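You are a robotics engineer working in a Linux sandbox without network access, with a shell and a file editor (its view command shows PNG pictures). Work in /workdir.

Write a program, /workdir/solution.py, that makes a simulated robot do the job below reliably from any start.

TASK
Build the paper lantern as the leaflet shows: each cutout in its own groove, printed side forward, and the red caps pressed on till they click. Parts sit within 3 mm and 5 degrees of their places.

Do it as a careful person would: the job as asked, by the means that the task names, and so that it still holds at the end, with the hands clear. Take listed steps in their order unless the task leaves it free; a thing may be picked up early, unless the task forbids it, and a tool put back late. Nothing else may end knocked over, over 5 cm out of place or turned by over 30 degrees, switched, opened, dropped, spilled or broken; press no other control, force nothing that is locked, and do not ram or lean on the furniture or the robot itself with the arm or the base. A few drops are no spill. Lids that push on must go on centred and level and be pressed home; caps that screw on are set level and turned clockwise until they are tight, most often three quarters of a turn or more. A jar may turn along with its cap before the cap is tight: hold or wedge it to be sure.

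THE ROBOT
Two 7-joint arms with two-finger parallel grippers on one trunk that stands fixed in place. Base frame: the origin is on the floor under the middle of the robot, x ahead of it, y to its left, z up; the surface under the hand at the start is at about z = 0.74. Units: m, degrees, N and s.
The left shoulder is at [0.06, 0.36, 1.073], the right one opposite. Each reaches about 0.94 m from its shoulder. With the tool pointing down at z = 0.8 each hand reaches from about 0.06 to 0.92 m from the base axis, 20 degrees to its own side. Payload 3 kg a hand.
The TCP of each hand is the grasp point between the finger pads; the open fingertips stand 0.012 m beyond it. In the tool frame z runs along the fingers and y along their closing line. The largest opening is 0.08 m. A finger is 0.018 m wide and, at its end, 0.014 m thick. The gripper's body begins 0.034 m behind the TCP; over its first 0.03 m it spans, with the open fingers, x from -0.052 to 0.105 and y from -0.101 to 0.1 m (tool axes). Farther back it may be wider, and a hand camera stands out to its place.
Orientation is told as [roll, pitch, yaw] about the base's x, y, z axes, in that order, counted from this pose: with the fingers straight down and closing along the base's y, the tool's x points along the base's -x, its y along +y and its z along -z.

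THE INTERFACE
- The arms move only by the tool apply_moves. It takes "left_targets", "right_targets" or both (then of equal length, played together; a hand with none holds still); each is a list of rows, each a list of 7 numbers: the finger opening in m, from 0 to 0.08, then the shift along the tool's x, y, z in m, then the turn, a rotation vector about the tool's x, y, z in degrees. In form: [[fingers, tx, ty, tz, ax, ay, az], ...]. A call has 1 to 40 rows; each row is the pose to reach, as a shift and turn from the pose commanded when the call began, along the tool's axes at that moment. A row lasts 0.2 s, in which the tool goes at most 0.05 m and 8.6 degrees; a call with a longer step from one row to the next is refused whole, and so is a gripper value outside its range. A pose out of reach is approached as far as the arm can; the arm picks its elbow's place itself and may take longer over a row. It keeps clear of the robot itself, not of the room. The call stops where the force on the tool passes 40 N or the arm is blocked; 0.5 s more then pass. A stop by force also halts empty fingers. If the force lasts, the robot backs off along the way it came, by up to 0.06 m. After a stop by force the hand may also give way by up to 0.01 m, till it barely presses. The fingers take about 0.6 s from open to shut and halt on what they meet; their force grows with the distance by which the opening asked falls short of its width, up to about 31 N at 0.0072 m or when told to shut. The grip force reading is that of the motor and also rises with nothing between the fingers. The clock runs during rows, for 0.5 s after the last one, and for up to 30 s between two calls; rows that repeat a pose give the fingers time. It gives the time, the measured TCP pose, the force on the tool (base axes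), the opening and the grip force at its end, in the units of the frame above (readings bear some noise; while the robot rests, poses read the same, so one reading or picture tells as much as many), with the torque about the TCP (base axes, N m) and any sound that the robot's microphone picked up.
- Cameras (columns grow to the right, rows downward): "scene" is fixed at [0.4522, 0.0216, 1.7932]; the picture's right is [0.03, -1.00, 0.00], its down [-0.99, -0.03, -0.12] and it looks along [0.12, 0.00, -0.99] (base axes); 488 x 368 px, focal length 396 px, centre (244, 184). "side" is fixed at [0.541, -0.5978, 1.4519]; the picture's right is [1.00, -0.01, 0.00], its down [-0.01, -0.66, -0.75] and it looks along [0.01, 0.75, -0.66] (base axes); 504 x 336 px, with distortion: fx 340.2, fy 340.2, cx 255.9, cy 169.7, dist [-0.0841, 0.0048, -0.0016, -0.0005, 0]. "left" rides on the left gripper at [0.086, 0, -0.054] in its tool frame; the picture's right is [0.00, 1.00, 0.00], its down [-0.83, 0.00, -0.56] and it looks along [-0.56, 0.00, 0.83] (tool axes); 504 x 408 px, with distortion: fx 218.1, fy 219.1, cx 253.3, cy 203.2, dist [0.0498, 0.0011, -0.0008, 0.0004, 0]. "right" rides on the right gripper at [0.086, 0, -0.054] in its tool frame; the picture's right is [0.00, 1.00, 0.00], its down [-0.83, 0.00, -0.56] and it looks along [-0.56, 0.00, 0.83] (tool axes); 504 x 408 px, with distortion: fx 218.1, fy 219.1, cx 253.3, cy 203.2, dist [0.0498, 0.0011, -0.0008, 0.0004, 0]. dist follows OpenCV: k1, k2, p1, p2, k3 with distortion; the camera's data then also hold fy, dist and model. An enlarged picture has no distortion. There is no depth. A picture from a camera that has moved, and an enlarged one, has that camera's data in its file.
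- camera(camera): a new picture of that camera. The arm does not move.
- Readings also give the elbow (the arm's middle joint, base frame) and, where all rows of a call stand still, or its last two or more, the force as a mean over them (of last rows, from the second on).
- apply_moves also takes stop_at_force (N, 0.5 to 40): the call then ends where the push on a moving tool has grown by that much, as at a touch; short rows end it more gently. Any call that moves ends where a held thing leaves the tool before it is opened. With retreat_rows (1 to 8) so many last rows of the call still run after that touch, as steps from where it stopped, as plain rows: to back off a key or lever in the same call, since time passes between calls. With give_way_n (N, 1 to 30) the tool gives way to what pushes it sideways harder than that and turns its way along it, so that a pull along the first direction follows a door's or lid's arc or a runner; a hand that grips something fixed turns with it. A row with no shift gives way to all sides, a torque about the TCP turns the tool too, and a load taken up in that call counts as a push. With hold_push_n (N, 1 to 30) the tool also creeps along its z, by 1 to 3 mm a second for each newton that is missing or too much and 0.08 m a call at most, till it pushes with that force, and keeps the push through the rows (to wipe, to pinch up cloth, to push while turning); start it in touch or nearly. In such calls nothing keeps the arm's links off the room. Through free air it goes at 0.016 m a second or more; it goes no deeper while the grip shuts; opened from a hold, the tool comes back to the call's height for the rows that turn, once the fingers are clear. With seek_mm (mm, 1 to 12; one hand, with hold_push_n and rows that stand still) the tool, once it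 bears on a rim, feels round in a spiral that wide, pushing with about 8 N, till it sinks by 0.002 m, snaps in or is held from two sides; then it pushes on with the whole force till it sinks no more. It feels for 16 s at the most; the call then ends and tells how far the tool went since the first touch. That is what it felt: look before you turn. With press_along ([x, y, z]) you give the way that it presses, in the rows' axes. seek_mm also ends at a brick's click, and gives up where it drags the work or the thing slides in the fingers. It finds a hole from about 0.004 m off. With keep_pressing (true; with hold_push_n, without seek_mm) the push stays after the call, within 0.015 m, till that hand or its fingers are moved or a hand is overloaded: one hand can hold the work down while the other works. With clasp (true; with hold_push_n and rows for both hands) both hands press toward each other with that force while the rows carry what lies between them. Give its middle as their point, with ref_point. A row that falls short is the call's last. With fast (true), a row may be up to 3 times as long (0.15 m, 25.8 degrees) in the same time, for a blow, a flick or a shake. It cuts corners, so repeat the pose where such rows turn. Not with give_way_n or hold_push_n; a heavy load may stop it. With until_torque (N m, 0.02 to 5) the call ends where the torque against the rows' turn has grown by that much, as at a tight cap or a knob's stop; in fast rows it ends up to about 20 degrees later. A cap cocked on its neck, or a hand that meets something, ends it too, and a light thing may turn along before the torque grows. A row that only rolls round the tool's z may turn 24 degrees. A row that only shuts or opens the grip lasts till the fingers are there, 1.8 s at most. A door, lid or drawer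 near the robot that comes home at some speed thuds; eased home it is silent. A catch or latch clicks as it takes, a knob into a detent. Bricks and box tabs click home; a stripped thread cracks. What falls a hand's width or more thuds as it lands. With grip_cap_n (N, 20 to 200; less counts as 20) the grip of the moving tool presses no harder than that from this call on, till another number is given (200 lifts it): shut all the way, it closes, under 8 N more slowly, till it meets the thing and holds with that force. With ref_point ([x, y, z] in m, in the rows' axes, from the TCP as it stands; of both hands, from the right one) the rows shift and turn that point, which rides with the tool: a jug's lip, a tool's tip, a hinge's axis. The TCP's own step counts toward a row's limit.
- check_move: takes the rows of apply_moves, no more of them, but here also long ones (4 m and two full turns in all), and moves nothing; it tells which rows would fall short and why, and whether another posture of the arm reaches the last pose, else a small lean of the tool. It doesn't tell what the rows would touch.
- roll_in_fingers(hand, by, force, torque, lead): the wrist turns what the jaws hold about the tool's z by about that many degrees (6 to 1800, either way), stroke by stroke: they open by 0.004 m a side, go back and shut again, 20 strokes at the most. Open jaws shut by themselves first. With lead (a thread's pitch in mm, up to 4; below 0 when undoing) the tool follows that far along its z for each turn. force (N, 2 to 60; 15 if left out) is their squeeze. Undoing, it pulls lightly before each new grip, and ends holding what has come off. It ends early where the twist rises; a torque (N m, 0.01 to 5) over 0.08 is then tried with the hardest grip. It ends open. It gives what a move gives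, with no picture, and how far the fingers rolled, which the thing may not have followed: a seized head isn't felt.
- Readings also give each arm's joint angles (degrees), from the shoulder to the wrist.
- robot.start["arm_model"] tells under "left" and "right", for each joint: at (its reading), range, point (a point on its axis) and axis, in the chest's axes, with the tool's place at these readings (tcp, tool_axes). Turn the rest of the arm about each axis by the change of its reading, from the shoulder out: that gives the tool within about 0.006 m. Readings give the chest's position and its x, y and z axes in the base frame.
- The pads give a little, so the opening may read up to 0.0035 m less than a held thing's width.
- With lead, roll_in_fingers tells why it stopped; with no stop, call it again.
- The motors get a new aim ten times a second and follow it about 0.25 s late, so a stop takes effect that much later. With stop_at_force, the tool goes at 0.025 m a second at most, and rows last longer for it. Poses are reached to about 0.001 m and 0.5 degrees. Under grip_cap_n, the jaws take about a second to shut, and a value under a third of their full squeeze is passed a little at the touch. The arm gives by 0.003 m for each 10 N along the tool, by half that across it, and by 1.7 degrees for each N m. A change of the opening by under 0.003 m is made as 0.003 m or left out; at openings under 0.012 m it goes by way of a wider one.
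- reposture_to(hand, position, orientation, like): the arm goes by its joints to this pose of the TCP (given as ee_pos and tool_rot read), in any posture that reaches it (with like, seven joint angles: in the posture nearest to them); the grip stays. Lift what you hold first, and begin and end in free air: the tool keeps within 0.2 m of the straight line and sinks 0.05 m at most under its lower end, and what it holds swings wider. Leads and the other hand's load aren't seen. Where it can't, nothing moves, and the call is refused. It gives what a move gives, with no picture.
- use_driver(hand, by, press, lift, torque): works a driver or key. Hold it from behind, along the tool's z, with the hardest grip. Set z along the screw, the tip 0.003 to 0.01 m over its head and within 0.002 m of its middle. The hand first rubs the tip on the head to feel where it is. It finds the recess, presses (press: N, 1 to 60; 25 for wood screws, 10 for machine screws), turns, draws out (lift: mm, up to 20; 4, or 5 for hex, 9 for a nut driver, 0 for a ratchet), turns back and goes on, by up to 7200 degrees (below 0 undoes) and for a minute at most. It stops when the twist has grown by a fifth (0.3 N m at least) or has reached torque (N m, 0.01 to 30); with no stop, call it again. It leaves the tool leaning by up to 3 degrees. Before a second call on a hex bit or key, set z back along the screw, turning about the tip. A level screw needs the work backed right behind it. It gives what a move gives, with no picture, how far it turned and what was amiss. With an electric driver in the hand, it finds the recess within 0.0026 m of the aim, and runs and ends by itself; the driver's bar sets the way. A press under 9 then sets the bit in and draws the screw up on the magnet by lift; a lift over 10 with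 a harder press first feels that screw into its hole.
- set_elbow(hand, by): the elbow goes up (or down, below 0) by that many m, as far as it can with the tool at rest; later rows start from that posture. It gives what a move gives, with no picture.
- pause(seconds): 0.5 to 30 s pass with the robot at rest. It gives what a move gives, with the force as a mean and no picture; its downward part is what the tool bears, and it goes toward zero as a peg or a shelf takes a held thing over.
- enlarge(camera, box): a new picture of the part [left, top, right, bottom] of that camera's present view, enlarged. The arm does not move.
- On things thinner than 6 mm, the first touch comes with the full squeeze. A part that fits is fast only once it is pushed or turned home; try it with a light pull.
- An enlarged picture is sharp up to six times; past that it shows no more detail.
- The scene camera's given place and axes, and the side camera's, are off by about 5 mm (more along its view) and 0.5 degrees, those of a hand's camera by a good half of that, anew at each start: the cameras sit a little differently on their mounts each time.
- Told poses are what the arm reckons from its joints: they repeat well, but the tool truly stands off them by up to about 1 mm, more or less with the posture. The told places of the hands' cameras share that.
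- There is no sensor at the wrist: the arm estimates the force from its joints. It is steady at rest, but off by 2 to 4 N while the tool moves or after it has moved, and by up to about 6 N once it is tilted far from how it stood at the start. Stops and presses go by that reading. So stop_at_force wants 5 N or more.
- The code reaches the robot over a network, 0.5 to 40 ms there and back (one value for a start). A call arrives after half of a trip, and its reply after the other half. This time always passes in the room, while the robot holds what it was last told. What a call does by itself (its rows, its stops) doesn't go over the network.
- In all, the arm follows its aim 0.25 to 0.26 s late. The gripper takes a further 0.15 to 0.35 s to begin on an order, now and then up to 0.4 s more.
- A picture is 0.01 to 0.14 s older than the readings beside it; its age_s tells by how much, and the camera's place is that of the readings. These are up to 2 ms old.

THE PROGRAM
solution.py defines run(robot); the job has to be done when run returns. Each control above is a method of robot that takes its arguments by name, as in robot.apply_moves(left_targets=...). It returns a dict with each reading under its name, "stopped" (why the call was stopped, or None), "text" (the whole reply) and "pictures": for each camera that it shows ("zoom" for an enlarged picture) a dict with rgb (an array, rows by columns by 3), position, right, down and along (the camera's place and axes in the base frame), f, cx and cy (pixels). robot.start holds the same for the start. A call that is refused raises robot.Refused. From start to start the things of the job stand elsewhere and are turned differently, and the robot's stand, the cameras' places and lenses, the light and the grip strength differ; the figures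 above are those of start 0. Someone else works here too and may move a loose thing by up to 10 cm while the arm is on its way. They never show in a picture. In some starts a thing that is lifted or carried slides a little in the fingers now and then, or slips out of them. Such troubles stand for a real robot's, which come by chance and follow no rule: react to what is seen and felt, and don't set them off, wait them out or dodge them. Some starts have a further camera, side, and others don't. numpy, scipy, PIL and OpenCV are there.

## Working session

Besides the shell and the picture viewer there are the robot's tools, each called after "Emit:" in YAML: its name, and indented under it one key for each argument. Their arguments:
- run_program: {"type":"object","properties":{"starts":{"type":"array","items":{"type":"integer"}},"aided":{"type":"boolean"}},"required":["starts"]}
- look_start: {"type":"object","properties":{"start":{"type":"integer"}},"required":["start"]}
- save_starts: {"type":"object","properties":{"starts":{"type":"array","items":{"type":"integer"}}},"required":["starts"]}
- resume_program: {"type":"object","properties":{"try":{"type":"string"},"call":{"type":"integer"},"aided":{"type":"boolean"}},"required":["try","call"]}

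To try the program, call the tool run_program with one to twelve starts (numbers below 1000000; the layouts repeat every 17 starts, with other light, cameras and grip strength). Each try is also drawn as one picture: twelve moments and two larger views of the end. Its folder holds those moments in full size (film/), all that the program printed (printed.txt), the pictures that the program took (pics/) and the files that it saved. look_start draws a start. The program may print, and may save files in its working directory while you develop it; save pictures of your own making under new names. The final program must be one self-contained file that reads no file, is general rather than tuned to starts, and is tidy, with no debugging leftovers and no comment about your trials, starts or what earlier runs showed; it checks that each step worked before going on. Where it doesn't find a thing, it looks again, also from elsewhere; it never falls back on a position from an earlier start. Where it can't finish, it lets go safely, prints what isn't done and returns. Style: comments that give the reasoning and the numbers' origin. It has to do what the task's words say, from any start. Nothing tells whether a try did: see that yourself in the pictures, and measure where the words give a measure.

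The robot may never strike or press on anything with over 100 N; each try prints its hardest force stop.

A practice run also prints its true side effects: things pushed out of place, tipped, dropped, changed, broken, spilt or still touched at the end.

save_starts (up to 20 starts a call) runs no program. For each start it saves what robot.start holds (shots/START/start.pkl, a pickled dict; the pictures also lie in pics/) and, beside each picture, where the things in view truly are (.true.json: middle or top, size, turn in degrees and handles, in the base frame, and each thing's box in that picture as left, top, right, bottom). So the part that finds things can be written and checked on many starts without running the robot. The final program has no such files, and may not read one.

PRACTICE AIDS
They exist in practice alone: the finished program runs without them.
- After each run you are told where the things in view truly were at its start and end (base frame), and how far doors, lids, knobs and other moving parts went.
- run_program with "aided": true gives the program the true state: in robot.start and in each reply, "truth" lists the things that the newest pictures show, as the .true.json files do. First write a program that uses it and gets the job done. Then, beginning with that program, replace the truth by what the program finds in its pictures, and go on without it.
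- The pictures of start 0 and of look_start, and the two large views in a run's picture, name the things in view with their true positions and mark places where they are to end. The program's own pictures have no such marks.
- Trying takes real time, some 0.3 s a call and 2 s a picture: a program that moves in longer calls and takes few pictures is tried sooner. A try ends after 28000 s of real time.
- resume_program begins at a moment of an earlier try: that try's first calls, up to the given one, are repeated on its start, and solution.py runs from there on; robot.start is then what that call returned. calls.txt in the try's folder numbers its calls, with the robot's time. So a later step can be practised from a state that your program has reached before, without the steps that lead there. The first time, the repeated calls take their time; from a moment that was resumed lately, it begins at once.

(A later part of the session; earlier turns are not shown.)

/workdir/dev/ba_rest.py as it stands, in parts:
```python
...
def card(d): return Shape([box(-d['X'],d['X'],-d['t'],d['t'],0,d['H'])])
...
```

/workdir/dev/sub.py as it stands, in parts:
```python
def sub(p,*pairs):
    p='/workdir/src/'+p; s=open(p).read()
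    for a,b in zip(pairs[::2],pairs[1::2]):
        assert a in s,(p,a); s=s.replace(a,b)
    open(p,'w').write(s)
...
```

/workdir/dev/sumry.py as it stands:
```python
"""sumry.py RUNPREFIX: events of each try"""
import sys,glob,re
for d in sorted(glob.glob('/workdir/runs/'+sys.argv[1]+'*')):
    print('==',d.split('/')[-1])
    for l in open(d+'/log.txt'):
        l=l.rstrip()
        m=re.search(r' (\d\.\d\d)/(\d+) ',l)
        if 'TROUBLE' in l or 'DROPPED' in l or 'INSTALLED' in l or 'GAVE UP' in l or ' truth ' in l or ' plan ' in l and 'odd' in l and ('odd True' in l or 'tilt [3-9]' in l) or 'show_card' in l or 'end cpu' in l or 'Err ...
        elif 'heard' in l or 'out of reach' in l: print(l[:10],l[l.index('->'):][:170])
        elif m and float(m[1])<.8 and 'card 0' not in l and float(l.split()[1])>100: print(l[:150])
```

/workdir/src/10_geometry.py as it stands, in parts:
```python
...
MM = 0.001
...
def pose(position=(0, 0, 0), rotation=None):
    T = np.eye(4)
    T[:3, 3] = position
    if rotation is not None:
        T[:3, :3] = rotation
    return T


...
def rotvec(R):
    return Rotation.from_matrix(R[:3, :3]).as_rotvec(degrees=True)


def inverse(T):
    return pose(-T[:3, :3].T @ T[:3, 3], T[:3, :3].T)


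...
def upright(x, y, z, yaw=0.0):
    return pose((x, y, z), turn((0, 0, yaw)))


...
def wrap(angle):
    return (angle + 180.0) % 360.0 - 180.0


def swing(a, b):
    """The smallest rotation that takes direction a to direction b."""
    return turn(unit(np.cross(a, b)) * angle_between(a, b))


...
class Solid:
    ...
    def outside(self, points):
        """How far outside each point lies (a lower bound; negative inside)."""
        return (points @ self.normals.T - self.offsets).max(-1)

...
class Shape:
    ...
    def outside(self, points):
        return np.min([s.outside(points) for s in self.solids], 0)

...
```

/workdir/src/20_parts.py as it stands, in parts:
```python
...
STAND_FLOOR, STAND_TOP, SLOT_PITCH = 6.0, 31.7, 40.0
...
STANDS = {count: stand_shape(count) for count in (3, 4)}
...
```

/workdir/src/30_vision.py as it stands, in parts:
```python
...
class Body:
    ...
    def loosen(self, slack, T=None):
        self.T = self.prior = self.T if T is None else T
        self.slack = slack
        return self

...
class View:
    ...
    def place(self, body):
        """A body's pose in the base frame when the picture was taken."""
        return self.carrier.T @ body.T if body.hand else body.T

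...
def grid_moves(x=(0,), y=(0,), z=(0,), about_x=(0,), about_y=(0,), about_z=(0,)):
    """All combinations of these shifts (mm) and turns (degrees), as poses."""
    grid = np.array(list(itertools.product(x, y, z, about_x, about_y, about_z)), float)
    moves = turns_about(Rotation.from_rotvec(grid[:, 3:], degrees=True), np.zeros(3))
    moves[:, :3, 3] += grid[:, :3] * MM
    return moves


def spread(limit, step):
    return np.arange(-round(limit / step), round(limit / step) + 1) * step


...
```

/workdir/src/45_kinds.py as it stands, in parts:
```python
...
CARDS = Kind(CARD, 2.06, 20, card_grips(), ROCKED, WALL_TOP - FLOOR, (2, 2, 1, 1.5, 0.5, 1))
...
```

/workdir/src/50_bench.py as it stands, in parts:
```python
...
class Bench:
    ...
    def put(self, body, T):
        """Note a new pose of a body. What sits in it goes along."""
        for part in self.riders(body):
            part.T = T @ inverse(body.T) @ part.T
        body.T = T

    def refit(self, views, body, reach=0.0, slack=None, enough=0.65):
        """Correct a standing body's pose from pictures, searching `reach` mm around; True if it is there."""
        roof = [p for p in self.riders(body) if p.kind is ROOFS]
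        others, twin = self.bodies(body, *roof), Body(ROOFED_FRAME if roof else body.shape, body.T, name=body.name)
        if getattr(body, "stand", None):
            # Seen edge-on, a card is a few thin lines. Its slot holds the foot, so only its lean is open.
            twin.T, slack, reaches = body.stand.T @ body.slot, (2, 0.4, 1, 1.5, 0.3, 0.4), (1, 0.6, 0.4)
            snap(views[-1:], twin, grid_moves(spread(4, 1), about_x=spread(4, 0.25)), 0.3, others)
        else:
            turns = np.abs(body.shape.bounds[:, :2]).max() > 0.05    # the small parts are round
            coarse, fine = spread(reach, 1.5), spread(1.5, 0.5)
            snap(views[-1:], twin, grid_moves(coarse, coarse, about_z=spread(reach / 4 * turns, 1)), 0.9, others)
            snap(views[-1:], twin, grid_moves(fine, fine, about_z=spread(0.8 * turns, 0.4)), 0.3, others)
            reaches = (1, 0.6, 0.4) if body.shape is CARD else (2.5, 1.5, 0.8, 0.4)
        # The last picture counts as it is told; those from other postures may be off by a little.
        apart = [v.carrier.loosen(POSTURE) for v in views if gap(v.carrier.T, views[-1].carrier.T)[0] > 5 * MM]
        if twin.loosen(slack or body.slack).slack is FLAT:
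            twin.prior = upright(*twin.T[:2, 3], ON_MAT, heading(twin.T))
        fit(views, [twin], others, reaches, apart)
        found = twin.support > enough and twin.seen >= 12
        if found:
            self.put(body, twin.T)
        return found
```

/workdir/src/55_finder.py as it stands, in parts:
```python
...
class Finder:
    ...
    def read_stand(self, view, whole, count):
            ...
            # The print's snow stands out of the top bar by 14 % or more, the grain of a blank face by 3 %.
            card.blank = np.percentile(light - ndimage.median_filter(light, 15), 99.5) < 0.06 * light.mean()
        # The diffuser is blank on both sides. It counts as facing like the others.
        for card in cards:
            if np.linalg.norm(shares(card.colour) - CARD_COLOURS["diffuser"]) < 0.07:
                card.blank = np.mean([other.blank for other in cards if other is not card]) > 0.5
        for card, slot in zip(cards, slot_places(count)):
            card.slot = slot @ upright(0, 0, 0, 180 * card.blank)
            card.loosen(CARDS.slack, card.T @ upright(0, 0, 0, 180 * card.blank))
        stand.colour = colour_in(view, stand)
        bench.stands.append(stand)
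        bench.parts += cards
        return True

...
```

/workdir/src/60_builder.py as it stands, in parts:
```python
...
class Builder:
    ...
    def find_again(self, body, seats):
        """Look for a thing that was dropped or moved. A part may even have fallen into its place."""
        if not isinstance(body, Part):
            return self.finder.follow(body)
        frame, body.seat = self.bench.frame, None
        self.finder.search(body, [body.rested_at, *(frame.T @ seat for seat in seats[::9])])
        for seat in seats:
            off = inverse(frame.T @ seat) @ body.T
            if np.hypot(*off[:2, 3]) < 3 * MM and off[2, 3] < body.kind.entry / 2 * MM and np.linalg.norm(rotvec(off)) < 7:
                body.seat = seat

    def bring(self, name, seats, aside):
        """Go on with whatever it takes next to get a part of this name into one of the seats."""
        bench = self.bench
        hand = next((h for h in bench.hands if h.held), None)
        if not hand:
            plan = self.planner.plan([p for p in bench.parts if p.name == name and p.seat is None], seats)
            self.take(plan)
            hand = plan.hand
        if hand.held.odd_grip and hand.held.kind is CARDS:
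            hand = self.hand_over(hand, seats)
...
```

Emit:
run_program:
  starts: [0,1,5]
  aided: true

```text
start 0: the program ran to its end; ended at 1174 s after 768 calls; force stops 0; side effects: none; picture: runs/023_start0/film.png
truly, at the start (base frame, m): lantern frame middle [0.642, 0.12, 0.815], turned -90.0 degrees; gate cutout middle [0.735, -0.1, 0.806], turned -90.0 degrees; fir cutout middle [0.695, 0.34, 0.806], turned -90.0 degrees; village cutout middle [0.775, -0.1, 0.806], turned -90.0 degrees; forest cutout middle [0.775, 0.34, 0.806], turned -90.0 degrees; mountain cutout middle [0.695, -0.1, 0.806], turned -90.0 degrees; star cutout middle [0.737, 0.34, 0.806], turned -90.0 degrees; diffuser sheet middle [0.815, 0.34, 0.806], turned -90.0 degrees; roof frame middle [0.534, 0.344, 0.763], turned 159.0 degrees; battery tealight middle [0.537, -0.193, 0.767], turned -117.0 degrees; battery tealight middle [0.6, -0.16, 0.767], turned 60.0 degrees; pin cap middle [0.549, -0.063, 0.758], turned -24.0 degrees; pin cap middle [0.699, -0.225, 0.758], turned 92.0 degrees; card stand middle [0.735, -0.1, 0.764], turned -90.0 degrees; project board middle [0.69, 0.12, 0.744], turned -90.0 degrees; card stand middle [0.755, 0.34, 0.764], turned -90.0 degrees
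truly, at the end (base frame, m): lantern frame middle [0.642, 0.12, 0.815], turned -90.0 degrees; gate cutout middle [0.735, -0.1, 0.806], turned -90.0 degrees; fir cutout middle [0.721, 0.377, 0.808], turned -76.0 degrees; village cutout middle [0.775, -0.1, 0.806], turned -90.0 degrees; forest cutout middle [0.618, 0.405, 0.81], turned 0.0 degrees; mountain cutout middle [0.628, 0.12, 0.814], turned -90.0 degrees; star cutout middle [0.643, 0.12, 0.814], turned -90.0 degrees; diffuser sheet middle [0.658, 0.119, 0.814], turned -90.0 degrees; roof frame middle [0.534, 0.344, 0.763], turned 159.0 degrees; battery tealight middle [0.537, -0.193, 0.767], turned -117.0 degrees; battery tealight middle [0.6, -0.16, 0.767], turned 60.0 degrees; pin cap middle [0.549, -0.063, 0.758], turned -24.0 degrees; pin cap middle [0.699, -0.225, 0.758], turned 92.0 degrees; napkin middle [0.393, -0.619, 0.761], its own corners [[0.403, -0.575, 0.74], [0.446, -0.665, 0.747], [0.327, -0.732, 0.74], [0.28, -0.566, 0.74]], 35% lying open; card stand middle [0.613, 0.381, 0.77], turned 0.0 degrees
A setback: the diffuser slipped out of the fingers.
A setback: the star slipped out of the fingers.
A setback: the frame isn't where it was.
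A setback: the mountain slipped out of the fingers.
A setback: the stand isn't where it was.
A setback: the stand can't be found.
A setback: the stand can't be found.
A setback: the stand can't be found.
A setback: the stand can't be found.
A setback: the stand can't be found.
A setback: the stand can't be found.
A setback: the stand can't be found.
A setback: the stand can't be found.
A setback: the stand can't be found.
The lantern is built.

start 1: the program ran to its end; ended at 409 s after 217 calls; force stops 0; side effects: none; picture: runs/023_start1/film.png
truly, at the start (base frame, m): lantern frame middle [0.595, 0.012, 0.815], turned -17.0 degrees; gate cutout middle [0.73, -0.2, 0.806], turned -90.0 degrees; fir cutout middle [0.691, 0.24, 0.806], turned -90.0 degrees; village cutout middle [0.77, -0.2, 0.806], turned -90.0 degrees; forest cutout middle [0.771, 0.24, 0.806], turned -90.0 degrees; mountain cutout middle [0.69, -0.2, 0.806], turned -90.0 degrees; star cutout middle [0.733, 0.24, 0.806], turned -90.0 degrees; diffuser sheet middle [0.811, 0.239, 0.806], turned -90.0 degrees; roof frame middle [0.543, 0.32, 0.763], turned -88.0 degrees; battery tealight middle [0.532, -0.236, 0.767], turned -143.0 degrees; battery tealight middle [0.527, -0.322, 0.767], turned 3.0 degrees; pin cap middle [0.6, -0.265, 0.758], turned -164.0 degrees; pin cap middle [0.648, -0.261, 0.758], turned -103.0 degrees; card stand middle [0.751, 0.24, 0.764], turned -90.0 degrees; card stand middle [0.73, -0.2, 0.764], turned -90.0 degrees; project board middle [0.685, 0.02, 0.744], turned -90.0 degrees
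truly, at the end (base frame, m): lantern frame middle [0.595, 0.012, 0.815], turned -17.0 degrees; gate cutout middle [0.73, -0.2, 0.806], turned -90.0 degrees; fir cutout middle [0.691, 0.24, 0.806], turned -90.0 degrees; village cutout middle [0.77, -0.201, 0.806], turned -90.0 degrees; forest cutout middle [0.585, -0.016, 0.814], turned -17.0 degrees; mountain cutout middle [0.591, -0.002, 0.814], turned -17.0 degrees; star cutout middle [0.596, 0.013, 0.814], turned -17.0 degrees; diffuser sheet middle [0.6, 0.028, 0.814], turned -17.0 degrees; roof frame middle [0.543, 0.32, 0.763], turned -88.0 degrees; battery tealight middle [0.532, -0.236, 0.767], turned -143.0 degrees; battery tealight middle [0.527, -0.322, 0.767], turned 3.0 degrees; pin cap middle [0.6, -0.265, 0.758], turned -164.0 degrees; pin cap middle [0.648, -0.261, 0.758], turned -103.0 degrees
A setback: the diffuser slipped out of the fingers.
A setback: the star slipped out of the fingers.
A setback: the mountain slipped out of the fingers.
A setback: the forest slipped out of the fingers.
The lantern is built.

start 5: the program ran to its end; ended at 454 s after 237 calls; force stops 0; side effects: none; picture: runs/023_start5/film.png
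truly, at the start (base frame, m): lantern frame middle [0.593, 0.017, 0.815], turned 162.0 degrees; gate cutout middle [0.735, -0.2, 0.806], turned -90.0 degrees; fir cutout middle [0.695, 0.24, 0.806], turned -90.0 degrees; village cutout middle [0.775, -0.2, 0.806], turned -90.0 degrees; forest cutout middle [0.775, 0.24, 0.806], turned -90.0 degrees; mountain cutout middle [0.695, -0.2, 0.806], turned -90.0 degrees; star cutout middle [0.737, 0.24, 0.806], turned -90.0 degrees; diffuser sheet middle [0.815, 0.24, 0.806], turned -90.0 degrees; roof frame middle [0.509, 0.23, 0.762], turned -17.0 degrees; battery tealight middle [0.52, -0.26, 0.765], turned 8.0 degrees; battery tealight middle [0.532, -0.144, 0.767], turned 101.0 degrees; pin cap middle [0.531, -0.308, 0.758], turned -2.0 degrees; pin cap middle [0.653, -0.158, 0.758], turned -112.0 degrees; card stand middle [0.755, 0.24, 0.764], turned -90.0 degrees; card stand middle [0.735, -0.2, 0.764], turned -90.0 degrees; project board middle [0.69, 0.02, 0.744], turned -90.0 degrees
truly, at the end (base frame, m): lantern frame middle [0.593, 0.017, 0.815], turned 162.0 degrees; gate cutout middle [0.735, -0.2, 0.806], turned -90.0 degrees; fir cutout middle [0.694, 0.24, 0.806], turned -90.0 degrees; village cutout middle [0.775, -0.2, 0.806], turned -90.0 degrees; forest cutout middle [0.603, 0.045, 0.814], turned 162.0 degrees; mountain cutout middle [0.598, 0.031, 0.814], turned 162.0 degrees; star cutout middle [0.594, 0.016, 0.814], turned 161.0 degrees; diffuser sheet middle [0.588, 0.003, 0.814], turned 162.0 degrees; roof frame middle [0.509, 0.23, 0.762], turned -17.0 degrees; battery tealight middle [0.52, -0.26, 0.765], turned 8.0 degrees; battery tealight middle [0.532, -0.144, 0.767], turned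 101.0 degrees; pin cap middle [0.531, -0.308, 0.758], turned -2.0 degrees; pin cap middle [0.653, -0.158, 0.758], turned -112.0 degrees
A setback: the diffuser slipped out of the fingers.
A setback: the star slipped out of the fingers.
A setback: the mountain slipped out of the fingers.
A setback: the forest slipped out of the fingers.
The lantern is built.
```

```bash
cd /workdir; python dev/sumry.py 023 | cut -c1-200 | head -120
```

```text
== 023_start0
 63 109.8  -> [659.2 134.4 1014.0] F [0.7 2.8 0.3] w 13.3 g 0 heard: thud
 64 111.0 DROPPED diffuser row 5
 65 111.0    truth [('diffuser sheet', [0.672, 0.143, 0.819], -92.0, 8)]
 65 111.0 TROUBLE the diffuser slipped out of the fingers
 79 139.6   fit [74, 76, 79] diffuser 0.55/484 moved [-0.5 -1.7 -0.5][-1.4 1.0 0.8] at [681.2 142.8 781.1] -92.9 tilt 9.9
 90 165.9   fit [90] corners 0.50/6 moved [-0.5 0.0 -0.3][0.0 -0.2 -0.0] at [-13.9 0.0 101.8] -180.0 tilt 0.2
 90 165.9 show_card left
107 193.5 INSTALLED diffuser
116 207.5 DROPPED star row 6
117 207.5    truth [('star cutout', [0.732, 0.34, 0.806], -90.0, 4)]
117 207.5 TROUBLE the star slipped out of the fingers
141 260.9   fit [140, 141] frame 0.52/1030 moved [-0.1 -0.3 -0.2][-0.0 -0.1 -0.0] at [614.2 119.8 747.2] -90.0 tilt 0.1
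141 260.9 TROUBLE the frame isn't where it was
147 272.4  -> [646.4 361.2 1112.2] F [0.6 2.9 -2.9] w 1.4 g 31 heard: thud
179 309.6 INSTALLED star
188 322.4 DROPPED mountain row 3
189 322.4    truth [('mountain cutout', [0.695, -0.104, 0.806], -90.0, 0)]
189 322.4 TROUBLE the mountain slipped out of the fingers
223 389.1 INSTALLED mountain
226 396.0   fit [226] stand 0.32/291 moved [0.5 -0.1 -2.2][0.7 -0.2 0.1] at [763.2 339.5 745.6] -89.7 tilt 0.8
226 396.0 TROUBLE the stand isn't where it was
239 420.1   fit [239] stand 0.50/154 moved [-0.8 -0.2 1.2][-0.3 0.1 -0.2] at [631.3 362.3 749.2] -89.3 tilt 0.3
241 421.4   fit [241] stand 0.37/153 moved [1.1 0.3 -2.6][-0.1 0.1 0.0] at [606.9 371.7 745.4] -88.8 tilt 0.2
243 423.4   fit [243] stand 0.45/146 moved [0.2 -1.1 0.2][0.0 -0.1 -0.2] at [755.0 452.7 748.2] -89.9 tilt 0.1
247 430.3   fit [247] stand 0.44/152 moved [-0.2 0.5 0.3][0.0 0.1 -0.5] at [631.5 362.3 748.3] -89.6 tilt 0.1
249 431.7   fit [249] stand 0.36/150 moved [0.8 0.5 -0.5][-0.1 0.0 0.0] at [600.9 356.4 747.5] -99.4 tilt 0.1
251 433.1   fit [251] stand 0.38/157 moved [-0.8 -0.3 1.9][-0.0 -0.0 0.1] at [604.2 334.8 749.9] -92.1 tilt 0.0
257 444.9   fit [257] stand 0.46/135 moved [0.6 0.0 -1.7][-0.2 -0.1 -0.2] at [631.0 361.3 746.3] -88.9 tilt 0.3
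259 446.4   fit [259] stand 0.42/151 moved [-0.5 -0.4 1.3][-0.2 -0.0 -0.0] at [600.8 357.7 749.3] -99.6 tilt 0.2
261 447.8   fit [261] stand 0.41/154 moved [-0.8 0.2 1.8][-0.0 -0.2 -0.2] at [604.2 334.8 749.8] -92.4 tilt 0.2
265 454.5   fit [265] stand 0.46/156 moved [0.4 -0.5 -1.8][-0.3 0.2 0.3] at [630.0 455.6 746.2] -90.1 tilt 0.4
267 456.3   fit [267] stand 0.43/136 moved [0.4 0.2 -1.1][0.1 0.0 -0.4] at [631.2 361.1 746.9] -89.3 tilt 0.1
269 458.3   fit [269] stand 0.47/170 moved [-0.4 -0.1 0.9][0.2 0.1 0.3] at [756.5 432.4 748.9] -88.9 tilt 0.2
275 468.9   fit [275] stand 0.48/162 moved [-0.1 0.1 1.1][0.0 -0.2 0.1] at [630.6 441.6 749.1] -88.8 tilt 0.2
277 470.9   fit [277] stand 0.50/177 moved [-0.7 -0.7 1.9][0.1 -0.0 0.2] at [755.9 432.7 749.9] -89.0 tilt 0.1
279 473.3   fit [279] stand 0.27/158 moved [0.9 0.1 -1.3][0.1 -0.1 -0.4] at [581.7 324.0 746.7] -88.9 tilt 0.1
283 479.6   fit [283] stand 0.43/124 moved [0.5 0.4 -1.8][0.2 0.0 -0.5] at [631.9 361.0 746.2] -89.6 tilt 0.2
285 481.6   fit [285] stand 0.53/171 moved [-0.5 -1.0 1.4][0.3 0.1 0.3] at [755.1 431.0 749.4] -90.0 tilt 0.3
287 483.4   fit [287] stand 0.43/138 moved [0.9 1.1 -2.0][-0.3 -0.2 0.4] at [631.1 455.1 746.0] -89.9 tilt 0.3
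287 483.4 TROUBLE the stand can't be found
299 505.6   fit [299] stand 0.42/152 moved [-0.2 0.1 0.4][0.0 0.4 -0.3] at [631.6 361.8 748.4] -89.4 tilt 0.4
301 507.4   fit [301] stand 0.46/208 moved [0.0 0.4 -1.0][-0.1 0.3 -0.3] at [607.0 347.5 747.0] -89.9 tilt 0.3
303 509.8   fit [303] stand 0.54/118 moved [-0.0 -0.6 -1.6][0.1 0.3 0.2] at [755.3 453.5 746.4] -89.2 tilt 0.3
307 516.6   fit [307] stand 0.49/146 moved [0.4 0.3 -0.8][0.1 -0.1 -0.3] at [631.4 361.6 747.2] -89.0 tilt 0.2
309 518.0   fit [309] stand 0.41/155 moved [-0.6 -0.7 1.0][-0.1 -0.0 -0.2] at [600.7 359.1 749.0] -99.6 tilt 0.1
311 519.4   fit [311] stand 0.38/152 moved [0.0 0.4 -0.4][-0.1 0.1 0.2] at [604.6 337.5 747.6] -92.3 tilt 0.1
317 531.2   fit [317] stand 0.53/166 moved [-0.1 -0.2 0.3][0.2 -0.0 -0.3] at [631.3 362.1 748.3] -89.3 tilt 0.2
319 532.6   fit [319] stand 0.35/150 moved [-0.6 -0.1 0.9][-0.1 -0.0 -0.1] at [600.6 358.1 748.9] -99.5 tilt 0.1
321 534.0   fit [321] stand 0.40/152 moved [-0.3 0.3 1.0][-0.1 0.3 0.2] at [604.5 338.3 749.0] -92.4 tilt 0.3
325 540.7   fit [325] stand 0.49/162 moved [0.3 -0.5 -1.4][-0.2 -0.3 0.0] at [628.5 455.7 746.6] -88.3 tilt 0.3
327 542.5   fit [327] stand 0.46/173 moved [-1.2 -0.3 2.2][0.3 0.1 -0.1] at [631.2 362.7 750.2] -89.1 tilt 0.3
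329 544.5   fit [329] stand 0.52/176 moved [-0.4 -1.0 2.0][0.0 -0.0 0.1] at [755.6 432.4 750.0] -89.1 tilt 0.0
335 554.9   fit [335] stand 0.40/111 moved [1.2 1.5 -4.6][-0.1 -0.1 -0.6] at [631.6 432.9 743.4] -88.5 tilt 0.2
337 556.9   fit [337] stand 0.49/156 moved [-0.1 -0.4 0.2][0.2 0.1 0.4] at [755.6 453.1 748.2] -89.3 tilt 0.2
339 559.2   fit [339] stand 0.39/108 moved [0.3 -0.4 -0.1][0.2 -0.0 -0.0] at [601.6 338.2 747.9] -92.6 tilt 0.2
343 565.6   fit [343] stand 0.44/172 moved [-0.7 -0.0 1.9][0.2 0.1 -0.0] at [631.0 362.7 749.9] -88.9 tilt 0.2
345 567.6   fit [345] stand 0.52/174 moved [-0.6 -1.2 1.7][0.3 0.2 0.2] at [754.8 431.1 749.7] -90.1 tilt 0.3
347 569.5   fit [347] stand 0.47/176 moved [-0.3 -0.2 -0.3][-0.3 -0.0 -0.2] at [628.3 456.3 747.7] -88.6 tilt 0.3
347 569.5 TROUBLE the stand can't be found
359 591.5   fit [359] stand 0.42/153 moved [0.1 0.3 0.4][-0.0 0.4 -0.4] at [631.3 362.0 748.4] -89.4 tilt 0.4
361 593.3   fit [361] stand 0.31/236 moved [-0.2 -0.2 0.4][-0.0 -0.1 -0.3] at [605.0 380.7 748.4] -92.3 tilt 0.1
363 595.7   fit [363] stand 0.51/125 moved [-0.1 -0.8 -0.9][0.0 -0.3 -0.1] at [755.7 453.1 747.1] -89.8 tilt 0.3
367 602.5   fit [367] stand 0.57/169 moved [-0.2 -0.3 0.0][-0.0 -0.4 -0.2] at [631.2 362.2 748.0] -89.3 tilt 0.4
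369 603.9   fit [369] stand 0.38/146 moved [0.0 0.0 0.6][-0.0 -0.0 0.0] at [601.0 356.4 748.6] -99.7 tilt 0.0
371 605.3   fit [371] stand 0.40/163 moved [-0.2 -0.3 -0.4][-0.2 0.1 -0.4] at [604.1 333.2 747.6] -92.1 tilt 0.3
377 617.2   fit [377] stand 0.46/127 moved [0.8 0.6 -1.6][-0.1 -0.1 -0.9] at [631.6 360.6 746.4] -89.5 tilt 0.2
379 618.5   fit [379] stand 0.40/131 moved [0.2 0.7 -1.1][-0.1 0.1 0.1] at [601.3 357.2 746.9] -99.3 tilt 0.1
381 620.0   fit [381] stand 0.35/158 moved [-0.4 0.0 -0.1][-0.2 0.2 -0.2] at [604.4 333.9 747.9] -91.9 tilt 0.2
385 626.5   fit [385] stand 0.43/149 moved [0.4 0.2 -2.6][-0.1 0.1 0.0] at [630.7 455.6 745.4] -90.4 tilt 0.1
387 628.3   fit [387] stand 0.48/161 moved [-0.2 0.2 -0.0][-0.1 0.0 -0.4] at [631.7 361.7 748.0] -89.5 tilt 0.1
389 630.1   fit [389] stand 0.50/122 moved [0.2 0.0 -0.3][-0.1 -0.1 -0.1] at [592.5 350.8 747.7] -88.3 tilt 0.2
395 640.4   fit [395] stand 0.50/164 moved [0.0 0.3 1.6][-0.1 -0.2 -0.2] at [630.3 441.5 749.6] -88.7 tilt 0.3
397 642.4   fit [397] stand 0.48/165 moved [-0.4 0.1 0.1][-0.4 -0.2 0.2] at [756.7 432.5 748.1] -89.0 tilt 0.4
399 644.4   fit [399] stand 0.48/160 moved [-0.3 -0.1 0.4][0.1 -0.1 -0.4] at [631.4 361.8 748.4] -89.5 tilt 0.1
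403 651.4   fit [403] stand 0.42/148 moved [0.4 0.0 -0.4][-0.1 0.1 -0.3] at [631.5 361.6 747.6] -89.4 tilt 0.2
405 653.4   fit [405] stand 0.53/171 moved [-0.5 -1.4 1.5][0.5 0.3 0.2] at [755.2 431.1 749.5] -90.1 tilt 0.5
407 655.3   fit [407] stand 0.41/142 moved [0.6 1.4 -2.2][-0.2 -0.0 0.0] at [631.4 455.3 745.8] -90.0 tilt 0.2
407 655.3 TROUBLE the stand can't be found
419 677.4   fit [419] stand 0.42/156 moved [-0.2 0.3 0.4][0.3 0.3 -0.5] at [632.8 361.7 748.4] -89.6 tilt 0.4
421 679.2   fit [421] stand 0.44/225 moved [0.3 0.4 0.1][-0.1 -0.3 -0.2] at [606.4 347.7 748.1] -89.3 tilt 0.4
423 680.6   fit [423] stand 0.51/185 moved [0.6 0.1 -1.0][0.1 -0.0 -0.1] at [605.1 337.5 747.0] -92.0 tilt 0.1
427 687.7   fit [427] stand 0.50/163 moved [-0.5 -0.1 1.1][0.1 0.1 -0.8] at [631.9 362.5 749.1] -89.6 tilt 0.1
429 689.1   fit [429] stand 0.37/144 moved [0.6 0.4 -0.3][-0.1 0.0 -0.1] at [601.0 357.3 747.7] -99.5 tilt 0.1
431 690.5   fit [431] stand 0.42/164 moved [-0.3 0.1 0.1][-0.0 0.1 -0.2] at [604.0 333.8 748.1] -92.0 tilt 0.1
437 702.2   fit [437] stand 0.46/125 moved [1.4 0.5 -2.6][-0.0 0.2 -0.4] at [632.0 360.6 745.4] -89.5 tilt 0.2
439 703.6   fit [439] stand 0.43/148 moved [-0.5 -0.0 0.9][-0.2 -0.1 0.0] at [600.5 357.0 748.9] -99.5 tilt 0.2
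441 705.0   fit [441] stand 0.38/161 moved [-0.0 0.1 -0.6][-0.1 0.0 0.0] at [604.5 333.5 747.4] -91.7 tilt 0.1
445 712.0   fit [445] stand 0.43/168 moved [0.9 -0.3 -2.8][-0.2 -0.0 0.2] at [629.6 455.1 745.2] -90.2 tilt 0.2
447 713.8   fit [447] stand 0.39/127 moved [1.4 0.6 -3.1][-0.1 0.2 -0.3] at [632.2 359.6 744.9] -89.4 tilt 0.2
449 715.8   fit [449] stand 0.48/172 moved [-0.6 -0.5 1.7][0.4 0.1 0.2] at [756.1 432.6 749.7] -89.1 tilt 0.4
455 726.5   fit [455] stand 0.41/156 moved [0.8 1.0 1.0][0.2 0.2 -0.7] at [631.1 433.3 749.0] -88.3 tilt 0.3
457 728.5   fit [457] stand 0.46/169 moved [-0.6 -0.1 1.2][0.1 0.0 0.3] at [756.0 432.6 749.2] -89.0 tilt 0.1
459 730.5   fit [459] stand 0.48/149 moved [0.4 -0.0 -0.5][0.3 -0.0 -0.3] at [631.5 361.6 747.5] -89.2 tilt 0.3
463 737.4   fit [463] stand 0.48/135 moved [0.4 -0.1 -1.2][-0.1 0.2 -0.2] at [630.9 361.0 746.8] -88.9 tilt 0.2
465 739.5   fit [465] stand 0.48/127 moved [0.2 -0.0 -1.6][0.2 -0.1 -0.1] at [756.6 430.8 746.4] -90.0 tilt 0.2
467 741.3   fit [467] stand 0.42/144 moved [0.7 1.0 -1.7][-0.3 -0.2 0.4] at [631.5 455.3 746.3] -90.0 tilt 0.3
467 741.3 TROUBLE the stand can't be found
479 763.7   fit [479] stand 0.42/134 moved [0.5 0.4 -0.8][0.3 -0.0 -0.5] at [631.9 361.0 747.2] -89.6 tilt 0.3
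481 766.1   fit [481] stand 0.35/255 moved [-1.3 -0.6 2.4][0.4 -0.3 -0.1] at [599.4 377.2 750.4] -88.2 tilt 0.5
483 768.5   fit [483] stand 0.47/160 moved [-0.7 -0.4 1.2][-0.2 -0.3 0.3] at [602.2 334.8 749.2] -94.1 tilt 0.3
487 775.2   fit [487] stand 0.47/156 moved [-0.1 -0.3 -0.2][0.2 -0.1 -0.2] at [631.2 361.5 747.8] -89.3 tilt 0.2
489 776.6   fit [489] stand 0.38/145 moved [0.4 0.5 -0.7][-0.1 0.1 -0.1] at [601.0 357.0 747.3] -99.4 tilt 0.1
491 778.0   fit [491] stand 0.40/164 moved [-0.4 -0.3 0.2][-0.2 0.2 -0.3] at [604.1 333.9 748.2] -92.0 tilt 0.2
497 789.8   fit [497] stand 0.42/125 moved [1.2 0.8 -2.1][0.1 0.3 -0.6] at [632.3 360.3 745.9] -89.6 tilt 0.3
499 791.3   fit [499] stand 0.41/145 moved [0.2 -0.1 -0.5][-0.2 0.0 0.0] at [601.1 357.7 747.5] -99.3 tilt 0.2
501 792.7   fit [501] stand 0.36/131 moved [-0.1 0.1 -1.2][-0.4 0.0 -0.3] at [604.5 333.1 746.8] -92.0 tilt 0.4
505 799.5   fit [505] stand 0.49/166 moved [0.1 -0.2 -0.9][-0.0 -0.1 0.1] at [628.8 456.0 747.1] -88.2 tilt 0.1
507 801.5   fit [507] stand 0.42/199 moved [-0.1 -0.4 1.4][0.2 -0.2 -0.0] at [753.6 455.6 749.4] -90.5 tilt 0.3
509 803.7   fit [509] stand 0.46/132 moved [0.6 -0.1 -1.7][-0.0 0.1 -0.2] at [631.5 360.9 746.3] -89.1 tilt 0.1
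515 813.6   fit [515] stand 0.48/161 moved [0.1 0.3 0.5][-0.0 -0.2 -0.3] at [630.9 441.4 748.5] -88.8 tilt 0.2
517 815.6   fit [517] stand 0.51/167 moved [-0.4 0.4 0.1][0.2 -0.1 0.1] at [756.5 431.9 748.1] -89.1 tilt 0.2
519 818.0   fit [519] stand 0.43/108 moved [-0.9 -0.0 -0.9][-0.0 -0.0 0.6] at [600.6 338.9 747.1] -93.7 tilt 0.0
523 824.3   fit [523] stand 0.46/134 moved [-0.4 0.3 -1.1][-0.2 -0.2 0.5] at [757.4 432.4 746.9] -88.8 tilt 0.3
525 826.2   fit [525] stand 0.45/170 moved [1.1 -0.1 -2.5][-0.2 0.1 -0.4] at [629.4 455.4 745.5] -90.0 tilt 0.2
527 828.0   fit [527] stand 0.43/125 moved [1.0 0.3 -2.1][-0.2 -0.0 -0.4] at [631.9 360.0 745.9] -89.5 tilt 0.2
527 828.0 TROUBLE the stand can't be found
539 850.0   fit [539] stand 0.47/162 moved [-0.1 0.2 0.2][0.2 -0.1 -0.4] at [631.7 362.6 748.2] -89.5 tilt 0.2
541 851.8   fit [541] stand 0.48/204 moved [0.2 0.5 -0.9][-0.2 -0.0 -0.3] at [607.0 347.3 747.1] -89.8 tilt 0.2
543 854.2   fit [543] stand 0.38/146 moved [-0.4 -1.0 -0.3][0.1 0.1 0.4] at [755.1 453.4 747.7] -89.0 tilt 0.2
```

View /workdir/runs/023_start0/film.png

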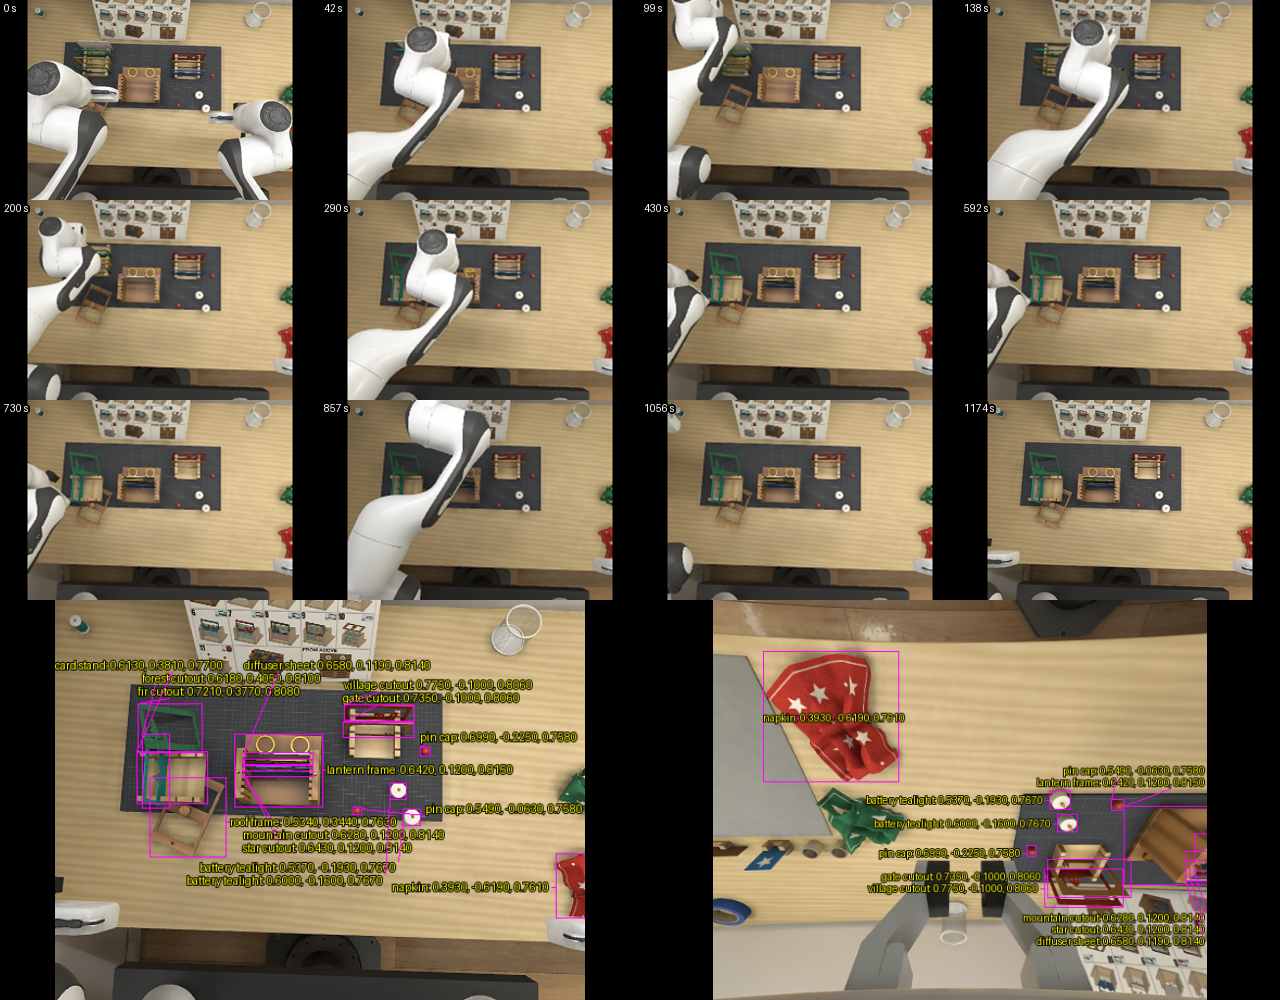

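```bash
cd /workdir; awk '$1>=112 && $1<=147' runs/023_start0/log.txt | cut -c1-230; python dev/sumry.py 023_start1 | cut -c1-170; python dev/sumry.py 023_start5 | cut -c1-170
```

```text
112 201.0     apply l 1 [22.1 0.0 -0.1 15.2]  -> [734.4 354.7 879.7] F [1.3 1.8 -0.8] w 22.0 g 0 
113 203.0     apply l 3 [22.1 0.0 0.1 25.0] {'stop_at_force': 8.0} -> [734.7 354.6 854.7] F [1.7 2.2 -0.3] w 22.0 g 0 
114 204.1     apply l 1 [0.0 0.0 0.0 0.0]  -> [734.7 354.6 854.7] F [1.7 2.2 -0.3] w 1.4 g 31 
115 206.4     apply l 9 [13.4 0.8 1.0 -158.3]  -> [735.0 355.1 1013.0] F [-0.5 0.0 -1.3] w 13.6 g 0 
116 207.5     apply l 1 [0.0 0.0 0.0 0.0]  -> [735.0 355.1 1012.9] F [-0.4 -0.1 -1.4] w 0.0 g 21 
116 207.5 DROPPED star row 6
117 207.5    truth [('star cutout', [0.732, 0.34, 0.806], -90.0, 4)]
117 207.5 TROUBLE the star slipped out of the fingers
117 207.5 find_again star 
118 208.6     apply l 2 [0.0 0.1 0.2 -30.6]  -> [735.0 354.9 1043.9] F [2.2 2.0 -0.9] w 0.0 g 21 
119 211.1     apply l 10 [0.0 32.0 -79.4 -26.5]  -> [655.1 387.2 1069.7] F [0.4 0.4 -0.3] w 0.0 g 22 
121 213.7     apply l 10 [0.0 -46.6 80.2 -0.0]  -> [735.5 433.6 1069.2] F [0.6 1.2 -0.1] w 0.0 g 21 
123 218.4     apply l 20 [0.0 -163.8 -60.0 -0.3]  -> [675.5 269.6 1070.3] F [1.6 2.0 -0.7] w 0.0 g 21 
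124 218.4   hunt [120, 122, 124] star [733 340 806]4 [757 372 722]103 [767 283 727]86 cpu 7.3
125 228.8     apply l 13 [0.0 -81.9 56.1 26.5]  -> [685.6 368.6 1042.8] F [1.1 0.3 -1.3] w 0.0 g 22 
127 230.5     apply l 5 [0.0 -3.5 18.2 -0.4]  -> [698.2 382.3 1043.9] F [0.6 0.8 -0.6] w 0.0 g 22 
129 234.1     apply l 15 [0.0 -63.9 -54.2 0.1]  -> [698.0 298.6 1043.5] F [2.1 2.2 0.0] w 0.0 g 21 
130 234.1   hunt [126, 128, 130] star [733 340 807]4 [814 364 736]93 [762 443 798]93 cpu 7.4
130 234.1   fit [126, 128, 130] star 0.97/428 moved [-1.8 0.0 -0.6][0.4 1.6 0.1] at [736.5 340.4 754.1] -89.8 tilt 3.8
130 234.1 plan star left grasp [-15.0 0.0 101.0] lean 0 width 2.06 odd False tool tilt 4 cpu 0.8
130 234.1 take 
131 247.0     apply l 20 [22.1 -61.8 14.7 98.4]  -> [725.9 355.3 945.0] F [1.0 1.0 -0.2] w 22.0 g 0 
132 247.7     apply l 1 [22.1 0.2 0.6 -0.2]  -> [726.8 355.5 945.1] F [0.7 1.4 -0.3] w 22.0 g 0 
133 250.6     apply l 4 [22.1 -0.1 -3.3 49.9] {'stop_at_force': 8.0} -> [726.4 355.5 895.4] F [-0.6 0.5 0.7] w 22.0 g 0 
133 250.6 close_on 
134 251.4     apply l 1 [22.1 0.0 0.1 15.1]  -> [727.4 355.7 880.2] F [0.6 0.5 0.1] w 22.0 g 0 
135 253.3     apply l 3 [22.1 -0.2 0.1 25.0] {'stop_at_force': 8.0} -> [729.6 356.0 855.7] F [0.9 -0.3 -0.8] w 22.0 g 0 
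136 254.4     apply l 1 [0.0 0.0 0.0 0.0]  -> [729.4 356.0 855.7] F [0.5 -0.3 -0.5] w 1.4 g 30 
136 254.4 way_out [0.00 0.00 1.00] cpu 0.0
137 257.4     apply l 12 [0.0 0.1 4.3 -59.8] {'give_way_n': 8.0} -> [729.7 356.0 915.3] F [2.4 1.7 -2.7] w 1.4 g 31 
138 258.7     apply l 4 [0.0 0.2 7.1 -98.1]  -> [729.2 356.1 1013.3] F [1.2 1.7 -2.6] w 1.4 g 31 
138 258.7 set_in left  
139 260.9     apply l 8 [0.0 -220.1 -86.1 -7.1]  -> [644.0 136.2 1015.0] F [0.3 2.3 -3.9] w 1.4 g 31 
139 260.9       off seat [-0.3 0.6 151.8][-0.0 -0.1 -0.2]
141 260.9   fit [140, 141] frame 0.52/1030 moved [-0.1 -0.3 -0.2][-0.0 -0.1 -0.0] at [614.2 119.8 747.2] -90.0 tilt 0.1
141 260.9 TROUBLE the frame isn't where it was
141 260.9 find_again frame 
142 262.1     apply l 2 [0.0 -0.0 0.1 -48.6]  -> [644.3 136.4 1063.2] F [1.1 2.0 -3.3] w 1.4 g 31 
142 262.1       off seat [-1.2 0.9 200.0][-0.0 -0.1 -0.3]
143 264.6     repos l 1 [0.0 0.0 0.0 0.0] {'hand': 'left', 'position': [0.35, 0.41009999999999996, 1.1028], 'orientation': [0.0, 0.0, 0.0], 'like': [0.0, -50.0, 0.0, 155.0, 0.0, 75.0, 0.0]} -> [349.8 410.4 1102.9] F [1.1 1.5 -2.3]
144 267.2     apply r 10 [80.0 -294.3 81.9 -10.7]  -> [644.3 -327.7 1113.3] F [-0.5 -0.6 -0.3] w 80.0 g 0 
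146 269.8     repos r 1 [0.0 0.0 0.0 0.0] {'hand': 'right', 'position': [0.35, -0.4099, 1.1028], 'orientation': [0.0, 0.0, 0.0], 'like': [0.0, -50.0, 0.0, 155.0, 0.0, 75.0, 0.0]} -> [349.4 -409.8 1102.4] F [-0.2 -1.7 -0.5] w 80.0 
147 272.4     apply l 10 [0.0 -296.5 -48.7 -9.7]  -> [646.4 361.2 1112.2] F [0.6 2.9 -2.9] w 1.4 g 31 heard: thud
== 023_start1
 67 120.2 DROPPED diffuser row 10
 68 120.2    truth [('diffuser sheet', [0.599, 0.028, 0.814], -17.0, 0)]
 68 120.2 TROUBLE the diffuser slipped out of the fingers
 85 154.1   fit [79, 83, 85] diffuser 0.62/440 moved [-0.7 0.3 -1.1][0.3 -0.6 -0.2] at [598.5 26.9 765.8] -17.0 tilt 0.8
 88 165.3 INSTALLED diffuser
 98 182.4 DROPPED star row 10
 99 182.4    truth [('star cutout', [0.591, 0.014, 0.882], -17.0, 34)]
 99 182.4 TROUBLE the star slipped out of the fingers
125 239.8   fit [125] corners 0.00/6 moved [-0.1 0.0 0.0][-0.0 0.0 -0.0] at [-15.1 0.0 100.8] -180.0 tilt 0.0
125 239.8 show_card left
142 264.5 INSTALLED star
152 281.4 DROPPED mountain row 3
153 281.4    truth [('mountain cutout', [0.69, -0.201, 0.806], -90.0, 0)]
153 281.4 TROUBLE the mountain slipped out of the fingers
186 346.7 INSTALLED mountain
197 367.2 DROPPED forest row 11
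198 367.2    truth [('forest cutout', [0.585, -0.016, 0.814], -17.0, 0)]
198 367.2 TROUBLE the forest slipped out of the fingers
216 405.8 INSTALLED forest
217 408.8 end cpu 86
== 023_start5
 67 118.8 DROPPED diffuser row 10
 68 118.8    truth [('diffuser sheet', [0.605, 0.056, 0.874], -158.0, 38)]
 68 118.8 TROUBLE the diffuser slipped out of the fingers
108 203.2 INSTALLED diffuser
118 224.1  -> [607.3 12.2 1013.0] F [-0.4 1.1 -2.2] w 13.6 g 0 heard: thud
119 225.2 DROPPED star row 16
120 225.2    truth [('star cutout', [0.594, 0.016, 0.814], 161.0, 0)]
120 225.2 TROUBLE the star slipped out of the fingers
141 273.5 INSTALLED star
151 291.4  -> [622.7 -53.0 1012.9] F [-0.3 -1.1 0.2] w 13.4 g 0 heard: thud
152 292.5 DROPPED mountain row 6
153 292.5    truth [('mountain cutout', [0.641, -0.06, 0.814], -152.0, 7)]
153 292.5 TROUBLE the mountain slipped out of the fingers
188 361.9 INSTALLED mountain
198 379.2 DROPPED forest row 14
199 379.2    truth [('forest cutout', [0.596, 0.047, 0.906], 161.0, 10)]
199 379.2 TROUBLE the forest slipped out of the fingers
236 451.4 INSTALLED forest
237 454.3 end cpu 85
```

```bash
cd /workdir; cat dev/sub.py; python - <<'EOF'
exec(open('dev/sub.py').read())
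sub('src/50_bench.py','''        found = twin.support > enough and twin.seen >= 12
        if found:
            self.put(body, twin.T)
''','''        found = twin.support > enough and twin.seen >= 12
        if found:
            # A card counts as upright in its slot. The pads will make it so: one that leans may lift its stand.
            self.put(body, pose(twin.T[:3, 3], body.T[:3, :3]) if in_slot else twin.T)
''','''        if getattr(body, "stand", None):
''','''        in_slot = getattr(body, "stand", None)
        if in_slot:
''','grid_moves(spread(4, 1), about_x=spread(4, 0.25))','grid_moves(spread(4, 1), about_x=spread(5, 0.25))')
sub('src/55_finder.py','''            card.loosen(CARDS.slack, card.T @ upright(0, 0, 0, 180 * card.blank))
''','''            card.loosen(CARDS.slack, stand.T @ card.slot)
''')
sub('src/60_builder.py','''        """Look for a thing that was dropped or moved. A part may even have fallen into its place."""''',
'''        """Look for a thing that was dropped or moved. A part may have fallen into its place, or back into a slot."""''',
'''                body.seat = seat

''','''                body.seat = seat
        for stand in self.bench.stands * (body.kind is CARDS):
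            off = inverse(stand.T) @ body.T
            squared = swing(off[:3, 1], (0, np.sign(off[1, 1]), 0))
            if STANDS[4].outside(off[:3, 3] * (1, 1, 0)) < 1 * MM and abs(off[2, 3] - STAND_TOP / 2 * MM) < STAND_TOP / 2 * MM \\
                    and np.linalg.norm(rotvec(squared)) < 8 and off[2, 2] > 0.9:
                off[1, 3] -= wrap(off[1, 3] / MM / SLOT_PITCH * 720) / 720 * SLOT_PITCH * MM
                body.stand, body.slot = stand, pose(off[:3, 3], squared @ off[:3, :3])
                body.T = stand.T @ body.slot

''')
EOF
```

```text
def sub(p,*pairs):
    p='/workdir/src/'+p; s=open(p).read()
    for a,b in zip(pairs[::2],pairs[1::2]):
        assert a in s,(p,a); s=s.replace(a,b)
    open(p,'w').write(s)
def between(p,a,b,new):
    p='/workdir/src/'+p; s=open(p).read(); i=s.index(a); j=s.index(b,i) if b else len(s)
    open(p,'w').write(s[:i]+new+s[j:])Traceback (most recent call last):
  File "<stdin>", line 2, in <module>
  File "<string>", line 2, in sub
FileNotFoundError: [Errno 2] No such file or directory: '/workdir/src/src/50_bench.py'
```

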